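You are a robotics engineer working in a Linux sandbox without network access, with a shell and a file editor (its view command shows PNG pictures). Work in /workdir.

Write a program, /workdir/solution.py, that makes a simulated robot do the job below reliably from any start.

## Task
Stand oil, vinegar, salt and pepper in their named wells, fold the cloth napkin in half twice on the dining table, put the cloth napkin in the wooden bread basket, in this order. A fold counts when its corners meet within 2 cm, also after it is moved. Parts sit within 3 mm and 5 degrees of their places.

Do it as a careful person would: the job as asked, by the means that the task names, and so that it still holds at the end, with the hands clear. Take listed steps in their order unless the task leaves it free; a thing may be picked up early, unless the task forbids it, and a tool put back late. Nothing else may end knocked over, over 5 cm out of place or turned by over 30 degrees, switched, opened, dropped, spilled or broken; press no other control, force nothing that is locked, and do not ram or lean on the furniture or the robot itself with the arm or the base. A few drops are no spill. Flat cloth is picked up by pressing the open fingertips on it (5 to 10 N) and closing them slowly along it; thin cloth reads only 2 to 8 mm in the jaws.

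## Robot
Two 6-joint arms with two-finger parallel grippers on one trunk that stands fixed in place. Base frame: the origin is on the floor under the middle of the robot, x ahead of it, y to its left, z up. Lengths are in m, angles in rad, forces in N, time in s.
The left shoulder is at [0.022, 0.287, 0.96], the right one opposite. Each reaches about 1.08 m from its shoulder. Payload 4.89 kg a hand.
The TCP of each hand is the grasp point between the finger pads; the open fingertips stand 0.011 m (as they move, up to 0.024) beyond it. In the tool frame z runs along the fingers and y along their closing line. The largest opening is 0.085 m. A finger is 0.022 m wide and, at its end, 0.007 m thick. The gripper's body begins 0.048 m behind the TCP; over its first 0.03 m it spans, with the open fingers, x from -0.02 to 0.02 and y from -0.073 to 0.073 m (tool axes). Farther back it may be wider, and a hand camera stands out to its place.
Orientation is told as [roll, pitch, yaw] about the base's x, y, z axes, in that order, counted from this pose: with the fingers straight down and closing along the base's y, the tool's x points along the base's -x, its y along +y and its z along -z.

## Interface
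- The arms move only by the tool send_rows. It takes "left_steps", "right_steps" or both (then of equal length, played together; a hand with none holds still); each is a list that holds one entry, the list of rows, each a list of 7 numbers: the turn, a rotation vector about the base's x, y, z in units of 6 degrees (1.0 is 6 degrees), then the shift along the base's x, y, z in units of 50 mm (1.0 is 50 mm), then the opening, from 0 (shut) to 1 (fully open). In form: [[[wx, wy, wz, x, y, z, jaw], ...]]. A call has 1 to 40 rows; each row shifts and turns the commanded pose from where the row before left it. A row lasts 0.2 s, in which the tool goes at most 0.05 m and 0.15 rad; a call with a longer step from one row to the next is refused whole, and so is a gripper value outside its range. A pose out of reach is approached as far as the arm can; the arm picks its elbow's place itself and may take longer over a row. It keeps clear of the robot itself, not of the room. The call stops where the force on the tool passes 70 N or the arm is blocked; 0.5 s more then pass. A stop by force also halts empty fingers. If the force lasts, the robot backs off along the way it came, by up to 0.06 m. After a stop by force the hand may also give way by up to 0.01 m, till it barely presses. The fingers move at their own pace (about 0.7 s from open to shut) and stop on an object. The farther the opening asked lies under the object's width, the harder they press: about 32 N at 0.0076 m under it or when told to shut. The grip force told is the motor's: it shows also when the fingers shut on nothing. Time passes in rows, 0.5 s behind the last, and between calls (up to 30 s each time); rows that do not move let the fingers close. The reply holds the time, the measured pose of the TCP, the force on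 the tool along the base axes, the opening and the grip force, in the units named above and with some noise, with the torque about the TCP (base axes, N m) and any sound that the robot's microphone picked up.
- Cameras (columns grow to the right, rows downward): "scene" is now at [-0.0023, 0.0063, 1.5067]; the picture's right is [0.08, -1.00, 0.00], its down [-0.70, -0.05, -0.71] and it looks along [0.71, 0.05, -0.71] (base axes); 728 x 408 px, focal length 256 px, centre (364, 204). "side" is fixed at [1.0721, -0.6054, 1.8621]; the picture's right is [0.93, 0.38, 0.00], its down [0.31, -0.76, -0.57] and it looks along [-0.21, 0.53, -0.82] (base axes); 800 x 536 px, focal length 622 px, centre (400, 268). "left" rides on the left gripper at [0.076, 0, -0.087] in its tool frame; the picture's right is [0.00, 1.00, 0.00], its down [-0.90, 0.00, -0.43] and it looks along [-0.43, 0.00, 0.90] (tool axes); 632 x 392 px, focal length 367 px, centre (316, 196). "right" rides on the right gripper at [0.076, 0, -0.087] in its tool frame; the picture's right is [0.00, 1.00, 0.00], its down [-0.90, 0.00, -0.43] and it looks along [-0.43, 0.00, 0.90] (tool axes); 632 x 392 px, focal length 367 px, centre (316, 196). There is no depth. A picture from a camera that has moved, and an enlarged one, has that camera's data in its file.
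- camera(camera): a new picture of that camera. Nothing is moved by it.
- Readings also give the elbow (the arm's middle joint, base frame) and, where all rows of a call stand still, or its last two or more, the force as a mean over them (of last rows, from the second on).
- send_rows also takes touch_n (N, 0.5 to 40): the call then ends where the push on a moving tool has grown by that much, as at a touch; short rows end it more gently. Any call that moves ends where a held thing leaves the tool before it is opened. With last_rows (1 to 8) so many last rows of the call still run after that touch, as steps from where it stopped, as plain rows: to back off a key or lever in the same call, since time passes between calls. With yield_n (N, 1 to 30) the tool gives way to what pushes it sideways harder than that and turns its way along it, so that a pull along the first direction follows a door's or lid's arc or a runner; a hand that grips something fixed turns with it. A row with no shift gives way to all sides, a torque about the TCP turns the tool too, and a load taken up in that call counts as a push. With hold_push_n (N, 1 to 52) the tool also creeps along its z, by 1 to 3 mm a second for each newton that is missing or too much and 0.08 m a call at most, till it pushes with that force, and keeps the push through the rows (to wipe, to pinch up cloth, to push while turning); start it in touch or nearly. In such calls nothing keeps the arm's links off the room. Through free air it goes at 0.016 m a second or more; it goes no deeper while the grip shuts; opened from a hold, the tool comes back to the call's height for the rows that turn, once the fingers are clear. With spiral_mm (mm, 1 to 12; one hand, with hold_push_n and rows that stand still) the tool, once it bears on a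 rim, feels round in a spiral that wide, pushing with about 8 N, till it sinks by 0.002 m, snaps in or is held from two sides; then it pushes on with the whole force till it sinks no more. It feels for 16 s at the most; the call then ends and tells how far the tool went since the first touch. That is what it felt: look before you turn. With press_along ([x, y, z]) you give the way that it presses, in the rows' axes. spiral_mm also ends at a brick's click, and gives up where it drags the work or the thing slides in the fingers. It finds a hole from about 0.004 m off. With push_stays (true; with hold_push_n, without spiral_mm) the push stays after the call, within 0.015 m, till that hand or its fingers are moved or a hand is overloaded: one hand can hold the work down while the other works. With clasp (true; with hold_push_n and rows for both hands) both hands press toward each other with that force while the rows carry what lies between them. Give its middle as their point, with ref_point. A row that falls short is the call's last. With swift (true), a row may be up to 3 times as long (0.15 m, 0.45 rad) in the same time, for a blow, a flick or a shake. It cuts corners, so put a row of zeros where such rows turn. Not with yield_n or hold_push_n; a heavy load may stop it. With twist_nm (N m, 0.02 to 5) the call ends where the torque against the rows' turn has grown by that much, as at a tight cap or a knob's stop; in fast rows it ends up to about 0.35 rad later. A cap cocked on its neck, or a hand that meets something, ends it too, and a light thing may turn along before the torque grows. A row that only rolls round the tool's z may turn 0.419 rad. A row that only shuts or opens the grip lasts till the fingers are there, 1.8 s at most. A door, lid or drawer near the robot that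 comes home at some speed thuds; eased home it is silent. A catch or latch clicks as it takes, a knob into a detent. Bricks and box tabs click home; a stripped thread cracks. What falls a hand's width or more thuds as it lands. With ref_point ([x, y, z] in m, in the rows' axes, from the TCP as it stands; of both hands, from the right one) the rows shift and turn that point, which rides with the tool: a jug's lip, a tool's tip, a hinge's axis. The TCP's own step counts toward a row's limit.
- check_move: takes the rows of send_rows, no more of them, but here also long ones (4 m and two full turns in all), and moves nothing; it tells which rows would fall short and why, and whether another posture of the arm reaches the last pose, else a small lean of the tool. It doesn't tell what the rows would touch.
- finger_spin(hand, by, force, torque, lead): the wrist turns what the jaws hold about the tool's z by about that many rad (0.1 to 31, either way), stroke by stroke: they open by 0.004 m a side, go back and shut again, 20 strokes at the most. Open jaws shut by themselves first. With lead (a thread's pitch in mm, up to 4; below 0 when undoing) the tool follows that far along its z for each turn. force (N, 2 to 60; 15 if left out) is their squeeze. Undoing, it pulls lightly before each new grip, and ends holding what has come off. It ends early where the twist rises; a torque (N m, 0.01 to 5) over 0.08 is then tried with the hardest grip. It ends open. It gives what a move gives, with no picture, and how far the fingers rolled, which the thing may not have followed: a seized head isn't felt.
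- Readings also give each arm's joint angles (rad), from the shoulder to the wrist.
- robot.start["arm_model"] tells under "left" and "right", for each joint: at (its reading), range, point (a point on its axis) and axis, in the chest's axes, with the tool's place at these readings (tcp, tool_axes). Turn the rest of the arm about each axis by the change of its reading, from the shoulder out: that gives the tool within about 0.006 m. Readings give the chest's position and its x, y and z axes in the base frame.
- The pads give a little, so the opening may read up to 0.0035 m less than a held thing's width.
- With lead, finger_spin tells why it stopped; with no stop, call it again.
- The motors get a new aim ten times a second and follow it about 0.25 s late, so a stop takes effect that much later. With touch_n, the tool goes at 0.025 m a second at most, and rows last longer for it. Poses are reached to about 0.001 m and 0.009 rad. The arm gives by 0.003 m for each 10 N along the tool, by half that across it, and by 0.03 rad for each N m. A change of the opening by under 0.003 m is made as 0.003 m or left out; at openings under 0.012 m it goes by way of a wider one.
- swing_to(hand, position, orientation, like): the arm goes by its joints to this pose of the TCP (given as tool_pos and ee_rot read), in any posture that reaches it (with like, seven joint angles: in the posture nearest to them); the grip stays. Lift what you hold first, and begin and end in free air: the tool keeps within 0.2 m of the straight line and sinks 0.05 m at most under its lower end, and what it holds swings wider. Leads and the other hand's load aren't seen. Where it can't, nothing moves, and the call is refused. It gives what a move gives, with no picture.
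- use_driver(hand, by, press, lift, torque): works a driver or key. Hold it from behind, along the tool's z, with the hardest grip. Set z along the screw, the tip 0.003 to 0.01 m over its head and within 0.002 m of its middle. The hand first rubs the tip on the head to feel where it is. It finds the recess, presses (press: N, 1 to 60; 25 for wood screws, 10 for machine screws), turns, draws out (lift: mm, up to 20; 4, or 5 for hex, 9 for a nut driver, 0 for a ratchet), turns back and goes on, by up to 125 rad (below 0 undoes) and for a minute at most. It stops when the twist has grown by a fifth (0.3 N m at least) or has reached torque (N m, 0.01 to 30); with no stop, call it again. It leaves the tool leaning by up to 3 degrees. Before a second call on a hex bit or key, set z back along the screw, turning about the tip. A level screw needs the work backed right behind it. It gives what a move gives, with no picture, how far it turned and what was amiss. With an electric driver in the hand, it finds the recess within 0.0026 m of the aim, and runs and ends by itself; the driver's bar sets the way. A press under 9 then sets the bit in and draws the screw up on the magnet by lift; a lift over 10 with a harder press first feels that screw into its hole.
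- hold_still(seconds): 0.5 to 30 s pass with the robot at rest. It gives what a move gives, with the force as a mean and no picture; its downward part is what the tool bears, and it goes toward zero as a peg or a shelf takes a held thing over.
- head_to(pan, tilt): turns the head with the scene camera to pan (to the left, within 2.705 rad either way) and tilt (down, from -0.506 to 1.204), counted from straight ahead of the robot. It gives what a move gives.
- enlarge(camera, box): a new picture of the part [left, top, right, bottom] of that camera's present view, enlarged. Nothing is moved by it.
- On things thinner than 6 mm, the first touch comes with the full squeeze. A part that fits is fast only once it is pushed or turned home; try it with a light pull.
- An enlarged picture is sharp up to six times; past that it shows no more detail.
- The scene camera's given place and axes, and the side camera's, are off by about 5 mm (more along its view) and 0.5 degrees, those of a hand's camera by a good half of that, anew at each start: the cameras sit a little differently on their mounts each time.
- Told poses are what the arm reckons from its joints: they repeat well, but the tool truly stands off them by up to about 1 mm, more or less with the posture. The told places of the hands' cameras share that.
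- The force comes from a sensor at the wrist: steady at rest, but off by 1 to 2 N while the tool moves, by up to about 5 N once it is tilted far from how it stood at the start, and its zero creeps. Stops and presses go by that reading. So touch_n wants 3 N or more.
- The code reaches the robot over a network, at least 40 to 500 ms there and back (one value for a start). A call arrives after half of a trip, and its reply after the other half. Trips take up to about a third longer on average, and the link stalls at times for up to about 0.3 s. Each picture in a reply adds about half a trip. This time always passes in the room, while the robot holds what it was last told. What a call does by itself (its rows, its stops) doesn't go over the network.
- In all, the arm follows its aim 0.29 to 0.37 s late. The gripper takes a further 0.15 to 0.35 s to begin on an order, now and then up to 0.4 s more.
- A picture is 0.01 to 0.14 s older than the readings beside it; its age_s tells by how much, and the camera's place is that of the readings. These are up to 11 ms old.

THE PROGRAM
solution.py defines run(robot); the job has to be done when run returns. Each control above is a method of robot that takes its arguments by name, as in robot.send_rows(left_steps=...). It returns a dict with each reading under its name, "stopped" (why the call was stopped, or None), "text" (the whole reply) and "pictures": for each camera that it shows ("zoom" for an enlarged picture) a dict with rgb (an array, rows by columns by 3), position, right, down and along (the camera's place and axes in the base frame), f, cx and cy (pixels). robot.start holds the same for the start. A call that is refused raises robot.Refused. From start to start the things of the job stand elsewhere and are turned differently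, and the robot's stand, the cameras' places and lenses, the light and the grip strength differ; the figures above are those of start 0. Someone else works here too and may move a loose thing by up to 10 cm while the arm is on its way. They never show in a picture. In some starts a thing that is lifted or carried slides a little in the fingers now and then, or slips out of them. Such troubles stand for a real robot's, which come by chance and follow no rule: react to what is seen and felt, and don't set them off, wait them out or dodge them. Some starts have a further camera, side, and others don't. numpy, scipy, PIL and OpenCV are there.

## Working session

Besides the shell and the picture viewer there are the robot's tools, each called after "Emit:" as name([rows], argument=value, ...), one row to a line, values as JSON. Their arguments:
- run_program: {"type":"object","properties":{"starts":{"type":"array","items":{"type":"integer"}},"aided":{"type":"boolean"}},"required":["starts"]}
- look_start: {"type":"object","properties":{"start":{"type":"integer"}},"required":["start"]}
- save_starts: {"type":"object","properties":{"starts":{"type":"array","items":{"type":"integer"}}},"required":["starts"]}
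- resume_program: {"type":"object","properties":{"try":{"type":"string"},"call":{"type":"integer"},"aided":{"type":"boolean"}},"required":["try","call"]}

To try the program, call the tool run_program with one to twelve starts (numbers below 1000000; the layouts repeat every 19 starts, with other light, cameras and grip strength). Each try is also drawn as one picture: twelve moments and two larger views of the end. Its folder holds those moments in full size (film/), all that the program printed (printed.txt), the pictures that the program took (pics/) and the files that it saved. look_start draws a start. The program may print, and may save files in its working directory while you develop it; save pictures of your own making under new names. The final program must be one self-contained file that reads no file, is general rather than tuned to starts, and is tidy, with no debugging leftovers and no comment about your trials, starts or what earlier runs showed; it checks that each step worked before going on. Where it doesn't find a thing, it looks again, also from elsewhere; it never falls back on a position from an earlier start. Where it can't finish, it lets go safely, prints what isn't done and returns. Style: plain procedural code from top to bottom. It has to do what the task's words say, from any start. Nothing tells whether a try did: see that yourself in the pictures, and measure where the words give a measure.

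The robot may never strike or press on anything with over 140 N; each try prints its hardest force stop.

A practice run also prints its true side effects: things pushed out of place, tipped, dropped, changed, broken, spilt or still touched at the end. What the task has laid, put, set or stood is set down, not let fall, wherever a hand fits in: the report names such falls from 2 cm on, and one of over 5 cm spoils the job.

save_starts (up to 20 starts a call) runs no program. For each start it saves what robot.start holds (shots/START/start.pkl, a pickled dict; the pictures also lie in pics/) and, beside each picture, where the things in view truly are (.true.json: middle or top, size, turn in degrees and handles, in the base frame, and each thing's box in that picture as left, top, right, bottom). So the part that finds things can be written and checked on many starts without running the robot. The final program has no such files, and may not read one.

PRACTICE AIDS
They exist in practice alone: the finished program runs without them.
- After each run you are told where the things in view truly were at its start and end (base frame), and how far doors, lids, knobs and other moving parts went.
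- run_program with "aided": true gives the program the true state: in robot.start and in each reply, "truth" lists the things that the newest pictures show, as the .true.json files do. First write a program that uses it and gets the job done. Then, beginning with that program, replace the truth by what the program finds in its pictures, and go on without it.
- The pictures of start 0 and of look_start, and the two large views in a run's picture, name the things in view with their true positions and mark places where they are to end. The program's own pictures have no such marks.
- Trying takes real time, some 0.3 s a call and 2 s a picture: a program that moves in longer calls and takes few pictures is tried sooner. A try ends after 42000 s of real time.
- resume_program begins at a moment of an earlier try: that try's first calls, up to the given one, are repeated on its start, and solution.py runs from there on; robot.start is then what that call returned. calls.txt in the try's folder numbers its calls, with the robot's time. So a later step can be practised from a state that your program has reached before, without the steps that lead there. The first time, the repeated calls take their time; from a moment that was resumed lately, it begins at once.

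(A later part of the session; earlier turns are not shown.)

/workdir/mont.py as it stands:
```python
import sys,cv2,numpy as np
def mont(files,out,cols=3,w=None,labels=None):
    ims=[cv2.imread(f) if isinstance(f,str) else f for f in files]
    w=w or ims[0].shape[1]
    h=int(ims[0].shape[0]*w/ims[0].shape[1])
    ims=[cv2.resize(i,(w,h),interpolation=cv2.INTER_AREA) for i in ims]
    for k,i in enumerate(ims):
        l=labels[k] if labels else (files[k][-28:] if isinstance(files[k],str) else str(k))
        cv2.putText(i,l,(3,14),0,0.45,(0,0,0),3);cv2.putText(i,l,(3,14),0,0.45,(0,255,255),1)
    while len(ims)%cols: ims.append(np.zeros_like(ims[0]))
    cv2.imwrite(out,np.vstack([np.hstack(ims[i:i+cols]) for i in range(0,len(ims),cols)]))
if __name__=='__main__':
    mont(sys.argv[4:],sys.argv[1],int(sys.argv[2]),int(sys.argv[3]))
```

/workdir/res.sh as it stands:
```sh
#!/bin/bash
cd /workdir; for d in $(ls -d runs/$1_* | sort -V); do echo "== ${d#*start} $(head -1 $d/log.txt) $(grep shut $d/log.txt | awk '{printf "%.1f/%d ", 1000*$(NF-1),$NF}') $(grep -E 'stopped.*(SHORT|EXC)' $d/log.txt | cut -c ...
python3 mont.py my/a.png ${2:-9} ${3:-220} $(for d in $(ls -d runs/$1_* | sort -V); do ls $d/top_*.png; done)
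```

Emit:
run_program(starts=[6,25,44,16,20,21,22,23,24,26], aided=true)

```text
start 6: the program ran to its end; ended at 269 s after 125 calls; force stops 0; side effects: none; picture: runs/010_start6/film.png
truly, at the start (base frame, m): oil cruet middle [0.925, -0.285, 0.816], turned 0.0 degrees; vinegar cruet middle [0.85, -0.195, 0.816], turned 0.0 degrees; salt cellar middle [0.925, -0.195, 0.803], turned 0.0 degrees; pepper pot middle [0.85, -0.285, 0.803], turned 0.0 degrees; cloth napkin middle [0.821, 0.051, 0.751], its own corners [[0.686, -0.125, 0.751], [0.985, -0.085, 0.751], [0.951, 0.217, 0.751], [0.651, 0.177, 0.751]], 100% lying open; dining table top [1.0, 0.05, 0.75], turned 0.0 degrees; wooden bread basket top [0.793, 0.338, 0.754], turned -101.0 degrees; cruet stand middle [0.72, -0.24, 0.779], turned -90.0 degrees; wooden bread basket middle [0.793, 0.338, 0.77], turned -101.0 degrees; cruet board middle [0.8, -0.24, 0.758], turned -90.0 degrees
truly, at the end (base frame, m): oil cruet middle [0.768, -0.202, 0.824], turned 1.0 degrees; vinegar cruet middle [0.762, -0.275, 0.824], turned 0.0 degrees; salt cellar middle [0.854, -0.193, 0.803], turned 16.0 degrees; pepper pot middle [0.693, -0.272, 0.811], turned 0.0 degrees; cloth napkin middle [0.792, 0.326, 0.771], its own corners [[0.842, 0.292, 0.8], [0.84, 0.307, 0.795], [0.876, 0.246, 0.755], [0.836, 0.269, 0.793]], 22% lying open; dining table top [1.0, 0.05, 0.75], turned 0.0 degrees; wooden bread basket top [0.74, 0.37, 0.754], turned -99.0 degrees; wooden bread basket middle [0.74, 0.37, 0.77], turned -99.0 degrees; cruet stand middle [0.723, -0.237, 0.779], turned -93.0 degrees; cruet board middle [0.8, -0.24, 0.758], turned -90.0 degrees
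truly, parts that move: green mailer right front ear turns from 90 (shut) to 0 (open) degrees: -0 at the start, -0 to -0 on the way, -0 at the end; green mailer front wall turns from 90 (shut) to 0 (open) degrees: 0 at the start, 0 to 0 on the way, 0 at the end; green mailer left front ear turns from 90 (shut) to 0 (open) degrees: -0 at the start, -0 to -0 on the way, -0 at the end

start 25: the program ran to its end; ended at 283 s after 132 calls; force stops 0; side effects: none; picture: runs/010_start25/film.png
truly, at the start (base frame, m): oil cruet middle [0.925, -0.285, 0.816], turned 0.0 degrees; vinegar cruet middle [0.85, -0.195, 0.816], turned 0.0 degrees; salt cellar middle [0.925, -0.195, 0.803], turned 0.0 degrees; pepper pot middle [0.85, -0.285, 0.803], turned 0.0 degrees; cloth napkin middle [0.821, 0.051, 0.751], its own corners [[0.686, -0.125, 0.751], [0.985, -0.085, 0.751], [0.951, 0.217, 0.751], [0.651, 0.177, 0.751]], 100% lying open; dining table top [1.0, 0.05, 0.75], turned 0.0 degrees; wooden bread basket top [0.793, 0.338, 0.754], turned -101.0 degrees; cruet stand middle [0.72, -0.24, 0.779], turned -90.0 degrees; cruet board middle [0.8, -0.24, 0.758], turned -90.0 degrees
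truly, at the end (base frame, m): oil cruet middle [0.77, -0.205, 0.824], turned 2.0 degrees; vinegar cruet middle [0.763, -0.274, 0.824], turned 1.0 degrees; salt cellar middle [0.698, -0.198, 0.811], turned 1.0 degrees; pepper pot middle [0.692, -0.269, 0.811], turned 1.0 degrees; cloth napkin middle [0.781, 0.319, 0.773], its own corners [[0.831, 0.254, 0.808], [0.862, 0.293, 0.802], [0.852, 0.242, 0.753], [0.826, 0.25, 0.786]], 25% lying open; dining table top [1.0, 0.05, 0.75], turned 0.0 degrees; wooden bread basket top [0.778, 0.408, 0.754], turned -125.0 degrees; wooden bread basket middle [0.778, 0.408, 0.77], turned -125.0 degrees; cruet stand middle [0.724, -0.235, 0.779], turned -96.0 degrees; cruet board middle [0.8, -0.24, 0.758], turned -90.0 degrees
truly, parts that move: green mailer right front ear turns from 90 (shut) to 0 (open) degrees: -0 at the start, -0 to -0 on the way, -0 at the end; green mailer front wall turns from 90 (shut) to 0 (open) degrees: 0 at the start, 0 to 0 on the way, 0 at the end; green mailer left front ear turns from 90 (shut) to 0 (open) degrees: -0 at the start, -0 to -0 on the way, -0 at the end

start 44: the program ran to its end; ended at 213 s after 135 calls; force stops 0; side effects: none; picture: runs/010_start44/film.png
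truly, at the start (base frame, m): oil cruet middle [0.925, -0.285, 0.816], turned 0.0 degrees; vinegar cruet middle [0.85, -0.195, 0.816], turned 0.0 degrees; salt cellar middle [0.925, -0.195, 0.803], turned 0.0 degrees; pepper pot middle [0.85, -0.285, 0.803], turned 0.0 degrees; cloth napkin middle [0.821, 0.051, 0.751], its own corners [[0.686, -0.125, 0.751], [0.985, -0.085, 0.751], [0.951, 0.217, 0.751], [0.651, 0.177, 0.751]], 100% lying open; dining table top [1.0, 0.05, 0.75], turned 0.0 degrees; wooden bread basket top [0.793, 0.338, 0.754], turned -101.0 degrees; cruet stand middle [0.72, -0.24, 0.779], turned -90.0 degrees; cruet board middle [0.8, -0.24, 0.758], turned -90.0 degrees; wooden bread basket middle [0.793, 0.338, 0.77], turned -101.0 degrees
truly, at the end (base frame, m): oil cruet middle [0.764, -0.203, 0.824], turned -1.0 degrees; vinegar cruet middle [0.763, -0.274, 0.824], turned -1.0 degrees; salt cellar middle [0.694, -0.2, 0.811], turned -2.0 degrees; pepper pot middle [0.693, -0.272, 0.811], turned 0.0 degrees; cloth napkin middle [0.788, 0.355, 0.77], its own corners [[0.848, 0.329, 0.786], [0.85, 0.336, 0.771], [0.86, 0.254, 0.769], [0.833, 0.308, 0.788]], 24% lying open; dining table top [1.0, 0.05, 0.75], turned 0.0 degrees; wooden bread basket top [0.773, 0.415, 0.754], turned -121.0 degrees; wooden bread basket middle [0.773, 0.415, 0.77], turned -121.0 degrees; cruet stand middle [0.721, -0.237, 0.779], turned -91.0 degrees; cruet board middle [0.8, -0.24, 0.758], turned -90.0 degrees; blue gym shorts middle [0.82, 0.748, 0.785], its own corners (two of the hem, then the upper outer ends) [[0.851, 0.791, 0.755], [0.753, 0.771, 0.755], [0.754, 0.809, 0.774], [0.83, 0.858, 0.756]], the middle of its top edge [0.734, 0.746, 0.807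], 21% lying open; shallow washing basket middle [0.81, 0.74, 0.772], turned 0.0 degrees
truly, parts that move: green mailer left front ear turns from 90 (shut) to 0 (open) degrees: -0 at the start, -0 to -0 on the way, -0 at the end; green mailer front wall turns from 90 (shut) to 0 (open) degrees: 0 at the start, 0 to 0 on the way, 0 at the end; green mailer right front ear turns from 90 (shut) to 0 (open) degrees: -0 at the start, -0 to -0 on the way, -0 at the end

start 16: the program ran to its end; ended at 220 s after 128 calls; force stops 0; side effects: none; picture: runs/010_start16/film.png
truly, at the start (base frame, m): oil cruet middle [0.925, -0.285, 0.816], turned 0.0 degrees; vinegar cruet middle [0.85, -0.195, 0.816], turned 0.0 degrees; salt cellar middle [0.925, -0.195, 0.803], turned 0.0 degrees; pepper pot middle [0.85, -0.285, 0.803], turned 0.0 degrees; cloth napkin middle [0.821, 0.051, 0.751], its own corners [[0.686, -0.125, 0.751], [0.985, -0.085, 0.751], [0.951, 0.217, 0.751], [0.651, 0.177, 0.751]], 100% lying open; dining table top [1.0, 0.05, 0.75], turned 0.0 degrees; wooden bread basket top [0.787, 0.354, 0.754], turned -113.0 degrees; cruet stand middle [0.72, -0.24, 0.779], turned -90.0 degrees; cruet board middle [0.8, -0.24, 0.758], turned -90.0 degrees
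truly, at the end (base frame, m): oil cruet middle [0.767, -0.21, 0.824], turned 0.0 degrees; vinegar cruet middle [0.762, -0.28, 0.824], turned 0.0 degrees; salt cellar middle [0.697, -0.204, 0.811], turned 0.0 degrees; pepper pot middle [0.69, -0.276, 0.811], turned 1.0 degrees; cloth napkin middle [0.783, 0.352, 0.758], its own corners [[0.809, 0.244, 0.755], [0.822, 0.257, 0.76], [0.813, 0.252, 0.755], [0.806, 0.256, 0.756]], 26% lying open; dining table top [1.0, 0.05, 0.75], turned 0.0 degrees; wooden bread basket top [0.772, 0.348, 0.754], turned -118.0 degrees; wooden bread basket middle [0.772, 0.348, 0.77], turned -118.0 degrees; cruet stand middle [0.722, -0.241, 0.779], turned -95.0 degrees; cruet board middle [0.8, -0.24, 0.758], turned -90.0 degrees
truly, parts that move: green mailer right front ear turns from 90 (shut) to 0 (open) degrees: -0 at the start, -0 to -0 on the way, -0 at the end; green mailer front wall turns from 90 (shut) to 0 (open) degrees: 0 at the start, 0 to 0 on the way, 0 at the end; green mailer left front ear turns from 90 (shut) to 0 (open) degrees: -0 at the start, -0 to -0 on the way, -0 at the end

start 20: the program ran to its end; ended at 245 s after 126 calls; force stops 0; side effects: none; picture: runs/010_start20/film.png
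truly, at the start (base frame, m): oil cruet middle [0.925, -0.285, 0.816], turned 0.0 degrees; vinegar cruet middle [0.85, -0.195, 0.816], turned 0.0 degrees; salt cellar middle [0.925, -0.195, 0.803], turned 0.0 degrees; pepper pot middle [0.85, -0.285, 0.803], turned 0.0 degrees; cloth napkin middle [0.821, 0.051, 0.751], its own corners [[0.686, -0.125, 0.751], [0.985, -0.085, 0.751], [0.952, 0.217, 0.751], [0.651, 0.177, 0.751]], 100% lying open; dining table top [1.0, 0.05, 0.75], turned 0.0 degrees; wooden bread basket top [0.828, 0.387, 0.754], turned -104.0 degrees; cruet stand middle [0.72, -0.24, 0.779], turned -90.0 degrees; cruet board middle [0.8, -0.24, 0.758], turned -90.0 degrees
truly, at the end (base frame, m): oil cruet middle [0.768, -0.2, 0.824], turned -4.0 degrees; vinegar cruet middle [0.765, -0.273, 0.824], turned -4.0 degrees; salt cellar middle [0.698, -0.197, 0.811], turned 3.0 degrees; pepper pot middle [0.693, -0.271, 0.811], turned 0.0 degrees; cloth napkin middle [0.81, 0.351, 0.769], its own corners [[0.849, 0.238, 0.765], [0.854, 0.309, 0.756], [0.86, 0.306, 0.755], [0.699, 0.254, 0.751]], 32% lying open; dining table top [1.0, 0.05, 0.75], turned 0.0 degrees; wooden bread basket top [0.828, 0.387, 0.754], turned -104.0 degrees; wooden bread basket middle [0.828, 0.387, 0.77], turned -104.0 degrees; cruet stand middle [0.724, -0.235, 0.779], turned -92.0 degrees; cruet board middle [0.8, -0.24, 0.758], turned -90.0 degrees; blue gym shorts middle [0.82, 0.748, 0.785], its own corners (two of the hem, then the upper outer ends) [[0.851, 0.791, 0.755], [0.753, 0.771, 0.755], [0.754, 0.809, 0.774], [0.83, 0.858, 0.756]], the middle of its top edge [0.734, 0.746, 0.807], 21% lying open; shallow washing basket middle [0.81, 0.74, 0.772],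 turned 0.0 degrees
truly, parts that move: green mailer right front ear turns from 90 (shut) to 0 (open) degrees: -0 at the start, -0 to -0 on the way, -0 at the end; green mailer front wall turns from 90 (shut) to 0 (open) degrees: 0 at the start, 0 to 0 on the way, 0 at the end; green mailer left front ear turns from 90 (shut) to 0 (open) degrees: -0 at the start, -0 to -0 on the way, -0 at the end

start 21: the program ran to its end; ended at 249 s after 124 calls; force stops 0; side effects: none; picture: runs/010_start21/film.png
truly, at the start (base frame, m): oil cruet middle [0.925, -0.285, 0.816], turned 0.0 degrees; vinegar cruet middle [0.85, -0.195, 0.816], turned 0.0 degrees; salt cellar middle [0.925, -0.195, 0.803], turned 0.0 degrees; pepper pot middle [0.85, -0.285, 0.803], turned 0.0 degrees; cloth napkin middle [0.821, 0.051, 0.751], its own corners [[0.686, -0.125, 0.751], [0.985, -0.085, 0.751], [0.952, 0.217, 0.751], [0.651, 0.177, 0.751]], 100% lying open; dining table top [1.0, 0.05, 0.75], turned 0.0 degrees; wooden bread basket top [0.8, 0.367, 0.754], turned -72.0 degrees; cruet stand middle [0.72, -0.24, 0.779], turned -90.0 degrees
truly, at the end (base frame, m): oil cruet middle [0.763, -0.206, 0.824], turned 0.0 degrees; vinegar cruet middle [0.85, -0.193, 0.816], turned -1.0 degrees; salt cellar middle [0.692, -0.181, 0.81], turned 24.0 degrees; pepper pot middle [0.698, -0.278, 0.829], turned 0.0 degrees; cloth napkin middle [0.801, 0.374, 0.758], its own corners [[0.899, 0.326, 0.756], [0.895, 0.332, 0.76], [0.892, 0.324, 0.755], [0.89, 0.329, 0.756]], 25% lying open; dining table top [1.0, 0.05, 0.75], turned 0.0 degrees; wooden bread basket top [0.8, 0.367, 0.754], turned -72.0 degrees; wooden bread basket middle [0.8, 0.367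, 0.77], turned -72.0 degrees; cruet stand middle [0.715, -0.234, 0.779], turned -98.0 degrees; cruet board middle [0.8, -0.24, 0.758], turned -90.0 degrees; blue gym shorts middle [0.82, 0.748, 0.785], its own corners (two of the hem, then the upper outer ends) [[0.851, 0.791, 0.755], [0.753, 0.771, 0.755], [0.754, 0.809, 0.774], [0.83, 0.858, 0.756]], the middle of its top edge [0.734, 0.746, 0.807], 21% lying open
truly, parts that move: green mailer right front ear turns from 90 (shut) to 0 (open) degrees: -0 at the start, -0 to -0 on the way, -0 at the end; green mailer front wall turns from 90 (shut) to 0 (open) degrees: 0 at the start, 0 to 0 on the way, 0 at the end; green mailer left front ear turns from 90 (shut) to 0 (open) degrees: -0 at the start, -0 to -0 on the way, -0 at the end

start 22: the program ran to its end; ended at 275 s after 126 calls; force stops 0; side effects: none; picture: runs/010_start22/film.png
truly, at the start (base frame, m): oil cruet middle [0.925, -0.285, 0.816], turned 0.0 degrees; vinegar cruet middle [0.85, -0.195, 0.816], turned 0.0 degrees; salt cellar middle [0.925, -0.195, 0.803], turned 0.0 degrees; pepper pot middle [0.85, -0.285, 0.803], turned 0.0 degrees; cloth napkin middle [0.821, 0.051, 0.751], its own corners [[0.686, -0.125, 0.751], [0.985, -0.085, 0.751], [0.952, 0.217, 0.751], [0.651, 0.177, 0.751]], 100% lying open; dining table top [1.0, 0.05, 0.75], turned 0.0 degrees; wooden bread basket top [0.808, 0.389, 0.754], turned -73.0 degrees; cruet stand middle [0.72, -0.24, 0.779], turned -90.0 degrees; cruet board middle [0.8, -0.24, 0.758], turned -90.0 degrees
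truly, at the end (base frame, m): oil cruet middle [0.765, -0.212, 0.824], turned -2.0 degrees; vinegar cruet middle [0.757, -0.282, 0.824], turned -2.0 degrees; salt cellar middle [0.695, -0.202, 0.811], turned -3.0 degrees; pepper pot middle [0.685, -0.274, 0.811], turned 1.0 degrees; cloth napkin middle [0.805, 0.389, 0.758], its own corners [[0.898, 0.334, 0.756], [0.893, 0.339, 0.76], [0.892, 0.333, 0.755], [0.891, 0.337, 0.756]], 25% lying open; dining table top [1.0, 0.05, 0.75], turned 0.0 degrees; wooden bread basket top [0.808, 0.389, 0.754], turned -73.0 degrees; wooden bread basket middle [0.808, 0.389, 0.77], turned -73.0 degrees; cruet stand middle [0.719, -0.242, 0.779], turned -97.0 degrees; cruet board middle [0.8, -0.24, 0.758], turned -90.0 degrees; blue gym shorts middle [0.82, 0.748, 0.785], its own corners (two of the hem, then the upper outer ends) [[0.851, 0.791, 0.755], [0.753, 0.771, 0.755], [0.754, 0.809, 0.774], [0.83, 0.858, 0.756]], the middle of its top edge [0.734, 0.746, 0.807], 21% lying open; shallow washing basket middle [0.81, 0.74, 0.772], turned 0.0 degrees
truly, parts that move: green mailer right front ear turns from 90 (shut) to 0 (open) degrees: -0 at the start, -0 to -0 on the way, -0 at the end; green mailer front wall turns from 90 (shut) to 0 (open) degrees: 0 at the start, 0 to 0 on the way, 0 at the end; green mailer left front ear turns from 90 (shut) to 0 (open) degrees: -0 at the start, -0 to -0 on the way, -0 at the end

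start 23: the program ran to its end; ended at 270 s after 127 calls; force stops 0; side effects: none; picture: runs/010_start23/film.png
truly, at the start (base frame, m): oil cruet middle [0.925, -0.285, 0.816], turned 0.0 degrees; vinegar cruet middle [0.85, -0.195, 0.816], turned 0.0 degrees; salt cellar middle [0.925, -0.195, 0.803], turned 0.0 degrees; pepper pot middle [0.85, -0.285, 0.803], turned 0.0 degrees; cloth napkin middle [0.821, 0.051, 0.751], its own corners [[0.686, -0.125, 0.751], [0.985, -0.085, 0.751], [0.952, 0.217, 0.751], [0.651, 0.177, 0.751]], 100% lying open; dining table top [1.0, 0.05, 0.75], turned 0.0 degrees; wooden bread basket top [0.771, 0.339, 0.754], turned -75.0 degrees; cruet stand middle [0.72, -0.24, 0.779], turned -90.0 degrees; wooden bread basket middle [0.771, 0.339, 0.77], turned -75.0 degrees
truly, at the end (base frame, m): oil cruet middle [0.768, -0.203, 0.824], turned 0.0 degrees; vinegar cruet middle [0.763, -0.275, 0.824], turned 3.0 degrees; salt cellar middle [0.713, -0.188, 0.811], turned -20.0 degrees; pepper pot middle [0.695, -0.257, 0.811], turned 1.0 degrees; cloth napkin middle [0.774, 0.339, 0.759], its own corners [[0.873, 0.29, 0.755], [0.867, 0.294, 0.759], [0.866, 0.291, 0.755], [0.858, 0.29, 0.756]], 25% lying open; dining table top [1.0, 0.05, 0.75], turned 0.0 degrees; wooden bread basket top [0.771, 0.339, 0.754], turned -75.0 degrees; wooden bread basket middle [0.771, 0.339, 0.77], turned -75.0 degrees; cruet stand middle [0.722, -0.237, 0.779], turned -94.0 degrees; cruet board middle [0.8, -0.24, 0.758], turned -90.0 degrees
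truly, parts that move: green mailer right front ear turns from 90 (shut) to 0 (open) degrees: -0 at the start, -0 to -0 on the way, -0 at the end; green mailer front wall turns from 90 (shut) to 0 (open) degrees: 0 at the start, 0 to 0 on the way, 0 at the end; green mailer left front ear turns from 90 (shut) to 0 (open) degrees: -0 at the start, -0 to -0 on the way, -0 at the end

start 24: the program ran to its end; ended at 296 s after 126 calls; force stops 0; side effects: none; picture: runs/010_start24/film.png
truly, at the start (base frame, m): oil cruet middle [0.925, -0.285, 0.816], turned 0.0 degrees; vinegar cruet middle [0.85, -0.195, 0.816], turned 0.0 degrees; salt cellar middle [0.925, -0.195, 0.803], turned 0.0 degrees; pepper pot middle [0.85, -0.285, 0.803], turned 0.0 degrees; cloth napkin middle [0.821, 0.051, 0.751], its own corners [[0.686, -0.125, 0.751], [0.985, -0.085, 0.751], [0.952, 0.217, 0.751], [0.651, 0.177, 0.751]], 100% lying open; dining table top [1.0, 0.05, 0.75], turned 0.0 degrees; wooden bread basket top [0.789, 0.403, 0.754], turned -66.0 degrees; cruet stand middle [0.72, -0.24, 0.779], turned -90.0 degrees; cruet board middle [0.8, -0.24, 0.758], turned -90.0 degrees
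truly, at the end (base frame, m): oil cruet middle [0.758, -0.209, 0.824], turned 2.0 degrees; vinegar cruet middle [0.76, -0.282, 0.824], turned 2.0 degrees; salt cellar middle [0.686, -0.212, 0.811], turned 0.0 degrees; pepper pot middle [0.69, -0.282, 0.811], turned 1.0 degrees; cloth napkin middle [0.796, 0.396, 0.758], its own corners [[0.899, 0.352, 0.755], [0.895, 0.366, 0.76], [0.892, 0.364, 0.755], [0.889, 0.361, 0.755]], 26% lying open; dining table top [1.0, 0.05, 0.75], turned 0.0 degrees; wooden bread basket top [0.789, 0.403, 0.754], turned -66.0 degrees; wooden bread basket middle [0.789, 0.403, 0.77], turned -66.0 degrees; cruet stand middle [0.716, -0.246, 0.779], turned -89.0 degrees; cruet board middle [0.8, -0.24, 0.758], turned -90.0 degrees; blue gym shorts middle [0.82, 0.748, 0.785], its own corners (two of the hem, then the upper outer ends) [[0.851, 0.791, 0.755], [0.753, 0.771, 0.755], [0.754, 0.809, 0.774], [0.83, 0.858, 0.756]], the middle of its top edge [0.734, 0.746, 0.807], 21% lying open; shallow washing basket middle [0.81, 0.74, 0.772], turned 0.0 degrees
truly, parts that move: green mailer right front ear turns from 90 (shut) to 0 (open) degrees: -0 at the start, -0 to -0 on the way, -0 at the end; green mailer front wall turns from 90 (shut) to 0 (open) degrees: 0 at the start, 0 to 0 on the way, 0 at the end; green mailer left front ear turns from 90 (shut) to 0 (open) degrees: -0 at the start, -0 to -0 on the way, -0 at the end

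start 26: the program ran to its end; ended at 245 s after 126 calls; force stops 0; side effects: none; picture: runs/010_start26/film.png
truly, at the start (base frame, m): oil cruet middle [0.925, -0.285, 0.816], turned 0.0 degrees; vinegar cruet middle [0.85, -0.195, 0.816], turned 0.0 degrees; salt cellar middle [0.925, -0.195, 0.803], turned 0.0 degrees; pepper pot middle [0.85, -0.285, 0.803], turned 0.0 degrees; cloth napkin middle [0.821, 0.051, 0.751], its own corners [[0.686, -0.125, 0.751], [0.985, -0.085, 0.751], [0.952, 0.217, 0.751], [0.651, 0.177, 0.751]], 100% lying open; dining table top [1.0, 0.05, 0.75], turned 0.0 degrees; wooden bread basket top [0.778, 0.388, 0.754], turned -64.0 degrees; cruet stand middle [0.72, -0.24, 0.779], turned -90.0 degrees; cruet board middle [0.8, -0.24, 0.758], turned -90.0 degrees; wooden bread basket middle [0.778, 0.388, 0.77], turned -64.0 degrees
truly, at the end (base frame, m): oil cruet middle [0.766, -0.2, 0.824], turned 1.0 degrees; vinegar cruet middle [0.76, -0.271, 0.824], turned 1.0 degrees; salt cellar middle [0.694, -0.182, 0.81], turned -5.0 degrees; pepper pot middle [0.7, -0.251, 0.811], turned 11.0 degrees; cloth napkin middle [0.771, 0.365, 0.769], its own corners [[0.835, 0.218, 0.751], [0.822, 0.367, 0.762], [0.837, 0.393, 0.755], [0.804, 0.417, 0.764]], 22% lying open; dining table top [1.0, 0.05, 0.75], turned 0.0 degrees; wooden bread basket top [0.778, 0.388, 0.754], turned -64.0 degrees; wooden bread basket middle [0.778, 0.388, 0.77], turned -64.0 degrees; cruet stand middle [0.72, -0.232, 0.779], turned -95.0 degrees; cruet board middle [0.8, -0.24, 0.758], turned -90.0 degrees; blue gym shorts middle [0.82, 0.748, 0.785], its own corners (two of the hem, then the upper outer ends) [[0.851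, 0.791, 0.755], [0.753, 0.771, 0.755], [0.754, 0.809, 0.774], [0.83, 0.858, 0.756]], the middle of its top edge [0.734, 0.746, 0.807], 21% lying open; shallow washing basket middle [0.81, 0.74, 0.772], turned 0.0 degrees
truly, parts that move: green mailer right front ear turns from 90 (shut) to 0 (open) degrees: -0 at the start, -0 to -0 on the way, -0 at the end; green mailer front wall turns from 90 (shut) to 0 (open) degrees: 0 at the start, 0 to 0 on the way, 0 at the end; green mailer left front ear turns from 90 (shut) to 0 (open) degrees: -0 at the start, -0 to -0 on the way, -0 at the end
```

```bash
cd /workdir; sed -i "s/\$(grep -E 'stopped' \$d\/log.txt | cut -c1-80)/\$(grep -E 'stopped.*(SHORT|EXC)' \$d\/log.txt | cut -c1-80)/" res.sh; ./res.sh 010 9 200
```

```text
== 6 (0, '-', 'A', 60, 40) 2.2/14 6.1/22 4.0/6 3.6/27  
1 NR-FR [3 2] NL-FL [-27 -2] 0.772 | 2 NR-FR [6 2] NL-FL [-29 -3] FL-FR [14 -2] NL-NR [-21 -7] top 0.805 max 29| 3 NR-FR [2 -15] NL-FL [-40 23] FL-FR [36 -61] NL-NR [-6 -23] top 0.806 max 71|
== 16 (0, '-', 'B', 60, 40) 2.0/25 2.0/16 2.4/28 6.8/9  
1 NR-FR [2 -5] NL-FL [0 -2] 0.762 | 2 NR-FR [0 -12] NL-FL [-11 -6] FL-FR [-3 1] NL-NR [-14 7] top 0.777 max 16| 3 NR-FR [-13 -13] NL-FL [-7 4] FL-FR [-9 -5] NL-NR [-3 12] top 0.777 max 18|
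== 20 (3.5, '-', 'A', 60, 45) 1.9/11 1.6/29 5.1/9 3.2/8  
1 NR-FR [2 -4] NL-FL [0 -4] 0.767 | 2 NR-FR [14 16] NL-FL [-47 85] FL-FR [11 6] NL-NR [-50 75] top 0.787 max 98| 3 NR-FR [-5 -71] NL-FL [-161 -52] FL-FR [6 -3] NL-NR [-150 16] top 0.797 max 169|
== 21 (1, '-', 'B', 65, 45) 1.6/31 1.6/31 3.2/4 3.2/32  
1 NR-FR [2 -4] NL-FL [0 -5] 0.762 | 2 NR-FR [2 -5] NL-FL [-3 0] FL-FR [-2 4] NL-NR [-7 9] top 0.768 max 11| 3 NR-FR [4 -6] NL-FL [-2 5] FL-FR [-3 -8] NL-NR [-9 3] top 0.779 max 9|
== 22 (0, '-', 'A', 65, 45) 2.1/10 2.1/8 2.3/38 3.6/11  
1 NR-FR [2 -4] NL-FL [0 -5] 0.763 | 2 NR-FR [4 -5] NL-FL [-3 1] FL-FR [-4 -1] NL-NR [-11 5] top 0.772 max 12| 3 NR-FR [5 -5] NL-FL [-1 4] FL-FR [-1 -6] NL-NR [-7 3] top 0.78 max 8|
== 23 (0, '-', 'A', 60, 36) 1.9/3 1.9/2 2.4/25 6.7/11  
1 NR-FR [2 -3] NL-FL [0 -4] 0.765 | 2 NR-FR [5 -3] NL-FL [-9 -6] FL-FR [-5 2] NL-NR [-19 -1] top 0.769 max 19| 3 NR-FR [6 -4] NL-FL [-8 -1] FL-FR [-1 -3] NL-NR [-15 0] top 0.782 max 15|
== 24 (2, '-', 'B', 55, 36) 1.9/21 1.9/11 2.2/16 3.3/40  
1 NR-FR [2 -5] NL-FL [0 -5] 0.762 | 2 NR-FR [3 -8] NL-FL [-4 -18] FL-FR [-3 20] NL-NR [-10 10] top 0.779 max 29| 3 NR-FR [4 -14] NL-FL [-3 -3] FL-FR [-3 -2] NL-NR [-10 9] top 0.778 max 15|
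== 25 (1.5, 'drag', 'A', 65, 40) 1.9/37 1.9/4 2.2/37 3.0/3  
1 NR-FR [-46 -34] NL-FL [-23 -16] 0.782 | 2 NR-FR [-34 -47] NL-FL [-19 -2] FL-FR [-16 -40] NL-NR [-1 5] top 0.806 max 58| 3 NR-FR [-31 -39] NL-FL [-26 8] FL-FR [-10 -51] NL-NR [-5 -4] top 0.809 max 56|
== 26 (0, '-', 'A', 65, 36) 2.0/6 2.0/7 4.8/8 4.8/6  
1 NR-FR [2 -3] NL-FL [0 -4] 0.765 | 2 NR-FR [-32 23] NL-FL [-31 83] FL-FR [22 19] NL-NR [23 79] top 0.801 max 102| 3 NR-FR [13 -149] NL-FL [-33 24] FL-FR [15 26] NL-NR [-31 199] top 0.794 max 201|
== 44 (2.5, 'push', 'A', 55, 45) 2.0/9 5.3/32 3.1/11 3.1/39  
1 NR-FR [1 0] NL-FL [-33 -5] 0.775 max 299| 2 NR-FR [-1 -3] NL-FL [-13 -14] FL-FR [0 -10] NL-NR [-12 -21] top 0.799 max 27| 3 NR-FR [-2 -7] NL-FL [-27 54] FL-FR [10 -82] NL-NR [-15 -21] top 0.813 max 83|
```

View /workdir/my/a.png

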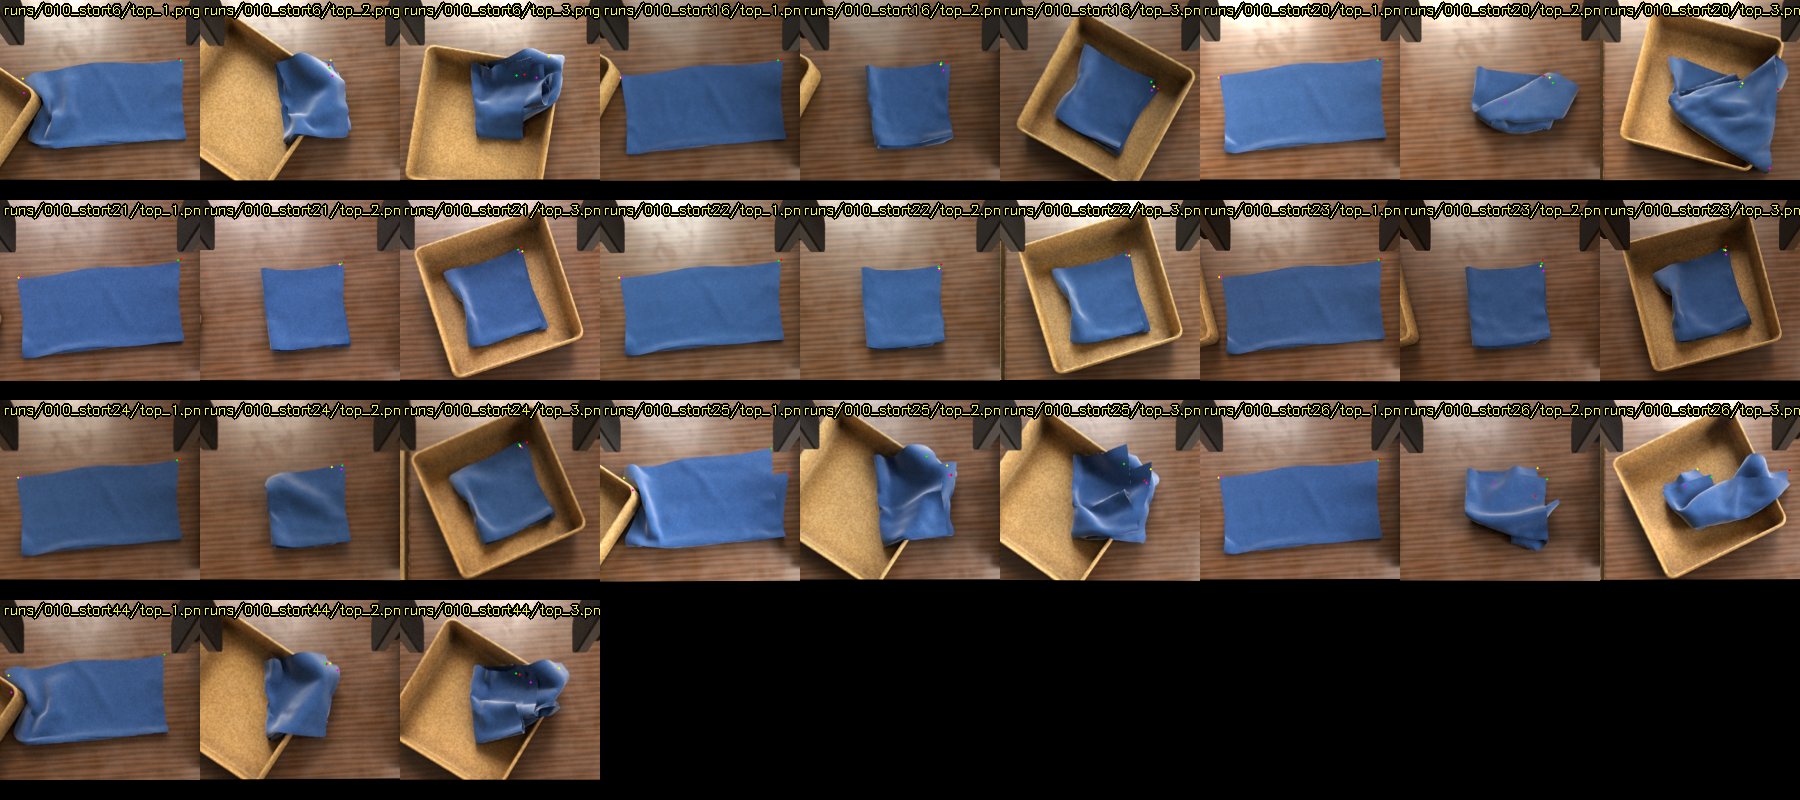

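```bash
cd /workdir
for s in 6 21 20; do echo == $s; grep -E "^  (grip|up|over|down|spiral)|^(oil|vin|salt|pep)" runs/010_start$s/log.txt | sed -e 's/  */ /g' -e 's/\[ /[/g' | awk '{ if ($1=="up") next; print}' | sed -E 's/\] \[[-0-9., ]+\] \[/] [/' | cut -c1-130; done; for s in 16 20 21 22 23 24 26; do grep "shut left" runs/010_start$s/log.txt | sed -n 2p | cut -c1-120; done
```

```text
== 6
oil cruet [0.925 -0.285 0.816] [0.925, -0.285, 0.816] 0
 grip 31.5 [0.9253 -0.2846 0.8262] [0.0, 0.1, -0.1] 0.0392 27.5 None 
 over 38.0 [0.7638 -0.204 0.8575] [0.0, -0.1, -1.3] 0.0392 27.1 None 
 down 40.3 [0.7635 -0.2039 0.8493] [0.0, 0.6, -1.3] 0.0392 27.7 stopped in row 4 (right hand): the force on the tool changed by as
 spiral 58.9 [0.7656 -0.1979 0.8341] [-7.1, 1.2, 6.8] 0.0392 27.8 None 
 down 60.3 [0.766 -0.198 0.8341] [-2.9, 1.6, 0.9] 0.0392 27.6 stopped in row 2 (right hand): the force on the tool changed by as m
vinegar cruet [0.85 -0.195 0.816] [0.85, -0.195, 0.816] 0
 grip 73.5 [0.8501 -0.1948 0.8258] [-0.3, 1.3, 0.1] 0.0392 27.8 None 
 over 79.4 [0.7637 -0.276 0.8575] [-0.6, 0.6, -1.5] 0.0392 27.5 None 
 down 81.5 [0.7635 -0.2759 0.8517] [-0.4, 0.7, 1.5] 0.0392 27.1 stopped in row 4 (right hand): the force on the tool changed by as
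 spiral 97.1 [0.766 -0.2722 0.8354] [0.6, 0.7, 0.8] 0.0392 27.4 stopped in row 5 (right hand): it sank and bears again, or is held
 down 98.5 [0.766 -0.272 0.8354] [-0.3, 0.6, 1.3] 0.0392 27.9 stopped in row 3 (right hand): the force on the tool changed by as m
salt cellar [0.925 -0.195 0.803] [0.925, -0.195, 0.803] 0
 grip 112.0 [0.9253 -0.1948 0.8173] [0.3, 0.4, 0.8] 0.0 22.3 None 
 over 118.8 [0.6917 -0.2041 0.8488] [0.1, 0.4, 0.8] 0.0 22.5 None 
pepper pot [0.85 -0.285 0.803] [0.85, -0.285, 0.803] 0
 grip 133.1 [0.8502 -0.2847 0.8183] [0.1, 0.3, 0.6] 0.0392 27.8 None 
 over 139.4 [0.6924 -0.2756 0.8493] [0.2, 0.7, -0.7] 0.0392 28.0 None 
 down 141.6 [0.6926 -0.2755 0.8442] [-0.3, 1.5, 1.0] 0.0392 27.5 stopped in row 4 (right hand): the force on the tool changed by a
 spiral 150.4 [0.6932 -0.2725 0.8264] [-0.4, 1.4, 0.5] 0.0392 27.4 stopped in row 5 (right hand): it sank and bears again, or is h
 down 151.8 [0.6933 -0.2724 0.8265] [0.5, 1.2, 0.6] 0.0392 27.5 stopped in row 3 (right hand): the force on the tool changed by as
== 21
oil cruet [0.925 -0.285 0.816] [0.925, -0.285, 0.816] 0
 grip 26.0 [0.9246 -0.2843 0.8261] [0.0, -0.4, 0.8] 0.0391 31.8 None 
 over 30.9 [0.7651 -0.2034 0.8569] [0.0, -0.1, -1.1] 0.0391 31.7 None 
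 down 32.3 [0.7647 -0.2035 0.8532] [0.3, 0.1, -1.8] 0.0391 31.9 stopped in row 3 (right hand): the force on the tool changed by as
 spiral 50.6 [0.7697 -0.2061 0.8375] [0.8, 5.8, 5.3] 0.0391 31.5 None 
 down 51.6 [0.7699 -0.2062 0.8375] [0.1, 2.9, 0.7] 0.0391 31.2 stopped in row 2 (right hand): the force on the tool changed by as 
vinegar cruet [0.85 -0.195 0.816] [0.85, -0.195, 0.816] 0
 grip 61.3 [0.8493 -0.1953 0.8257] [0.2, -0.6, 0.8] 0.0391 31.7 None 
 over 65.9 [0.7653 -0.2749 0.8573] [0.0, 0.0, 1.1] 0.0 25.8 None 
salt cellar [0.925 -0.195 0.803] [0.925, -0.195, 0.803] 0
 grip 78.1 [0.9252 -0.1951 0.8177] [0.2, -0.5, 0.7] 0.0391 31.6 None 
 over 83.4 [0.693 -0.2037 0.8489] [0.3, 0.4, -0.4] 0.0391 31.4 None 
 down 84.9 [0.6928 -0.2037 0.8437] [0.4, 0.2, 1.1] 0.0391 31.9 stopped in row 3 (right hand): the force on the tool changed by as 
 spiral 102.2 [0.6951 -0.1982 0.8433] [-3.8, 1.6, 7.2] 0.0391 32.0 None 
 down 103.3 [0.6956 -0.1987 0.8432] [-0.7, 1.0, 1.5] 0.0391 31.8 stopped in row 2 (right hand): the force on the tool changed by a
pepper pot [0.85 -0.285 0.803] [0.85, -0.285, 0.803] 0
 grip 113.2 [0.8498 -0.2852 0.8177] [-0.2, 0.0, 0.9] 0.0391 31.1 None 
 over 118.2 [0.6932 -0.2751 0.8491] [-0.2, 0.2, -0.1] 0.0391 31.8 None 
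 down 119.6 [0.6934 -0.2753 0.8438] [-0.2, 0.5, 1.2] 0.0391 31.7 stopped in row 3 (right hand): the force on the tool changed by a
 spiral 136.9 [0.6977 -0.2775 0.8433] [1.1, 3.3, 7.4] 0.0391 31.8 None 
 down 138.0 [0.6978 -0.2784 0.8435] [0.3, 0.9, 1.3] 0.0391 31.3 stopped in row 2 (right hand): the force on the tool changed by as
== 20
oil cruet [0.925 -0.285 0.816] [0.925, -0.285, 0.816] 0
 grip 25.3 [0.9247 -0.2857 0.8262] [-1.0, 0.2, -0.3] 0.0392 36.7 None 
 over 30.5 [0.7674 -0.2018 0.857 ] [0.0, -0.5, -0.9] 0.0392 36.5 None 
 down 32.0 [0.767 -0.2019 0.852 ] [0.2, -0.5, 1.0] 0.0392 36.8 stopped in row 3 (right hand): the force on the tool changed by as 
 spiral 50.9 [0.762 -0.2001 0.8347] [-0.3, -0.3, 0.2] 0.0392 36.8 stopped in row 5 (right hand): it sank and bears again, or is he
 down 52.1 [0.7623 -0.2 0.8347] [0.0, 0.1, -1.6] 0.0392 36.9 stopped in row 3 (right hand): the force on the tool changed by as mu
vinegar cruet [0.85 -0.195 0.816] [0.85, -0.195, 0.816] 0
 grip 62.3 [0.8502 -0.1942 0.8259] [0.1, 0.1, 0.5] 0.0392 36.3 None 
 over 67.0 [0.7676 -0.2739 0.8563] [-0.9, -0.1, -1.2] 0.0392 36.5 None 
 down 68.5 [0.7675 -0.274 0.8538] [0.0, 0.7, 0.8] 0.0392 36.3 stopped in row 3 (right hand): the force on the tool changed by as m
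 spiral 77.0 [0.7665 -0.2702 0.8362] [-0.9, -0.9, 0.9] 0.0392 35.9 stopped in row 5 (right hand): it sank and bears again, or is h
 down 78.2 [0.7668 -0.2702 0.8362] [-0.2, 0.8, 1.2] 0.0392 36.3 stopped in row 3 (right hand): the force on the tool changed by as
salt cellar [0.925 -0.195 0.803] [0.925, -0.195, 0.803] 0
 grip 88.9 [0.9252 -0.1946 0.8183] [-0.4, -0.3, 0.1] 0.0392 36.7 None 
 over 94.8 [0.695 -0.2018 0.8497] [-0.5, -0.2, -0.7] 0.0392 36.5 None 
 down 97.0 [0.6949 -0.2016 0.8266] [-0.2, 0.2, 0.9] 0.0392 36.3 stopped in row 7 (right hand): the force on the tool changed by as
 spiral 114.4 [0.6971 -0.195 0.8263] [-9.0, 1.3, 7.1] 0.0392 36.6 None 
 down 115.5 [0.6974 -0.1952 0.8264] [-3.8, 1.3, 2.0] 0.0392 36.4 stopped in row 2 (right hand): the force on the tool changed by a
pepper pot [0.85 -0.285 0.803] [0.85, -0.285, 0.803] 0
 grip 126.9 [0.85 -0.2848 0.8182] [0.1, -0.3, -0.3] 0.0392 36.3 None 
 over 132.0 [0.6951 -0.2739 0.8485] [-0.1, -0.3, -1.1] 0.0392 36.4 None 
 down 133.5 [0.6954 -0.274 0.8444] [-0.5, 0.3, 1.2] 0.0392 36.9 stopped in row 3 (right hand): the force on the tool changed by as
 spiral 142.8 [0.693 -0.2709 0.8263] [0.1, -0.8, 0.8] 0.0392 36.4 stopped in row 5 (right hand): it sank and bears again, or is he
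 down 143.9 [0.693 -0.2709 0.8263] [0.2, -0.5, 1.5] 0.0392 36.2 stopped in row 3 (right hand): the force on the tool changed by as
  shut left 178.9 1105 (0.0068, 8.8, np.float64(0.7753)) [0.7592 0.0361 0.7759] [0.2, 0.5, 2.4] 0.0024 28.0
  shut left 200.9 1282 (0.0125, 1.2, np.float64(0.7753)) [0.7635 0.0386 0.7756] [0.7, 0.6, 2.8] 0.0051 9.1
  shut left 205.3 1446 (0.0023, 32.2, np.float64(0.7751)) [0.7567 0.0367 0.7751] [-0.2, 0.3, 4.1] 0.0032 4.4
  shut left 226.5 1478 (0.012, 0.5, np.float64(0.7753)) [0.7585 0.037  0.7755] [0.7, 0.5, 2.6] 0.0023 38.0
  shut left 224.7 1479 (0.0112, 0.9, np.float64(0.7756)) [0.7601 0.0366 0.7761] [-0.5, 0.8, 4.0] 0.0024 25.0
  shut left 247.9 1717 (0.0037, 10.4, np.float64(0.7762)) [0.7594 0.0389 0.7761] [0.5, -0.3, 1.8] 0.0022 16.7
  shut left 203.8 1397 (0.0124, 1.7, np.float64(0.7754)) [0.7614 0.0382 0.7758] [0.5, 0.2, 2.8] 0.0048 8.6
```

```bash
cd /workdir
grep -A1 "  up" runs/010_start21/log.txt | sed -n 4,5p | cut -c1-260; for s in 44 25 6; do echo == $s; grep -A2 -E "^(pushed|dragged|pinched|hang1)" runs/010_start$s/log.txt | grep -v "^--" | sed -e 's/^\(pushed\|dragged\|pinched\|hang1\).*/\1/' | cut -c1-150; done; grep -A1 "  push" runs/010_start44/log.txt | cut -c1-200; ls runs/010_start44/pics | grep -E "(left|zoom).png" | tr '\n' ' '; python3 mont.py my/a.png 3 600 $(ls runs/010_start44/pics/*left.png | sed -n 4,5p) $(ls runs/010_start44/pics/*zoom.png | sed -n 1,2p) $(ls runs/010_start6/pics/*zoom.png | sed -n 1,2p)
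```

```text
  up 63.0 [ 0.8507 -0.1952  0.9362] [0.002, 0.0, 0.787] [0.0, -0.5, 0.1] 0.0288 0.0 stopped in row 4 (right hand): the held thing left the tool; the commanded pose is now the measured one 
  over 65.9 [ 0.7653 -0.2749  0.8573] [-0.007, 0.004, 0.787] [0.0, 0.0, 1.1] 0.0 25.8 None 
== 44
pushed
      [[0.697, -0.099, 0.751], [0.996, -0.055, 0.751], [0.957, 0.247, 0.751], [0.658, 0.202, 0.751]] top 0.754 open 1.0 {}
  shut right 143.8 703 (0.002, 9.0, np.float64(0.7753)) [ 0.8427 -0.0467  0.7753] [-1.1, 1.6, 6.8] 0.002 9.0
pinched
      [[0.715, -0.098, 0.751], [0.976, -0.059, 0.751], [0.951, 0.243, 0.751], [0.675, 0.204, 0.751]] top 0.767 open 0.91 {}
{'name': 'wooden bread basket', 'top': [0.798, 0.367, 0.754], 'size': [0.214, 0.214], 'yaw': -102.0}
hang1
      [[0.833, -0.082, 0.763], [0.852, -0.076, 0.766], [0.837, 0.217, 0.763], [0.785, 0.217, 0.772]] top 0.913 open 0.09 {}
{'name': 'wooden bread basket', 'top': [0.762, 0.354, 0.786], 'size': [0.214, 0.214], 'yaw': -117.0}
== 25
dragged
      [[0.688, -0.137, 0.751], [0.981, -0.081, 0.751], [0.949, 0.21, 0.751], [0.656, 0.162, 0.751]] top 0.762 open 0.97 {}
{'name': 'wooden bread basket', 'top': [0.793, 0.338, 0.754], 'size': [0.214, 0.214], 'yaw': -102.0}
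pinched
      [[0.731, -0.134, 0.751], [0.972, -0.081, 0.751], [0.94, 0.217, 0.751], [0.676, 0.165, 0.751]] top 0.773 open 0.86 {}
{'name': 'wooden bread basket', 'top': [0.792, 0.337, 0.754], 'size': [0.214, 0.214], 'yaw': -102.0}
hang1
      [[0.829, -0.122, 0.793], [0.86, -0.085, 0.751], [0.817, 0.199, 0.764], [0.782, 0.175, 0.773]] top 0.917 open 0.12 {}
{'name': 'wooden bread basket', 'top': [0.755, 0.323, 0.787], 'size': [0.214, 0.214], 'yaw': -118.0}
== 6
pinched
      [[0.704, -0.123, 0.751], [0.964, -0.09, 0.751], [0.945, 0.213, 0.751], [0.668, 0.179, 0.751]] top 0.769 open 0.91 {}
{'name': 'wooden bread basket', 'top': [0.792, 0.338, 0.754], 'size': [0.214, 0.214], 'yaw': -102.0}
hang1
      [[0.839, -0.107, 0.762], [0.844, -0.105, 0.767], [0.829, 0.187, 0.756], [0.765, 0.181, 0.769]] top 0.913 open 0.1 {}
{'name': 'wooden bread basket', 'top': [0.756, 0.324, 0.786], 'size': [0.214, 0.214], 'yaw': -117.0}
  push 123.7 [0.817  0.4609 0.7948] [-0.002, -0.007, -0.19] [-0.1, -1.8, 1.0] 0.0 31.2 None 
{'name': 'wooden bread basket', 'top': [0.799, 0.367, 0.754], 'size': [0.214, 0.214], 'yaw': -101.0}
000_left.png 003_left.png 103_left.png 105_left.png 111_left.png 114_left.png 120_zoom.png 122_zoom.png 132_left.png 139_zoom.png 142_zoom.png 147_left.png 154_zoom.png 158_zoom.png 162_left.png 
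```

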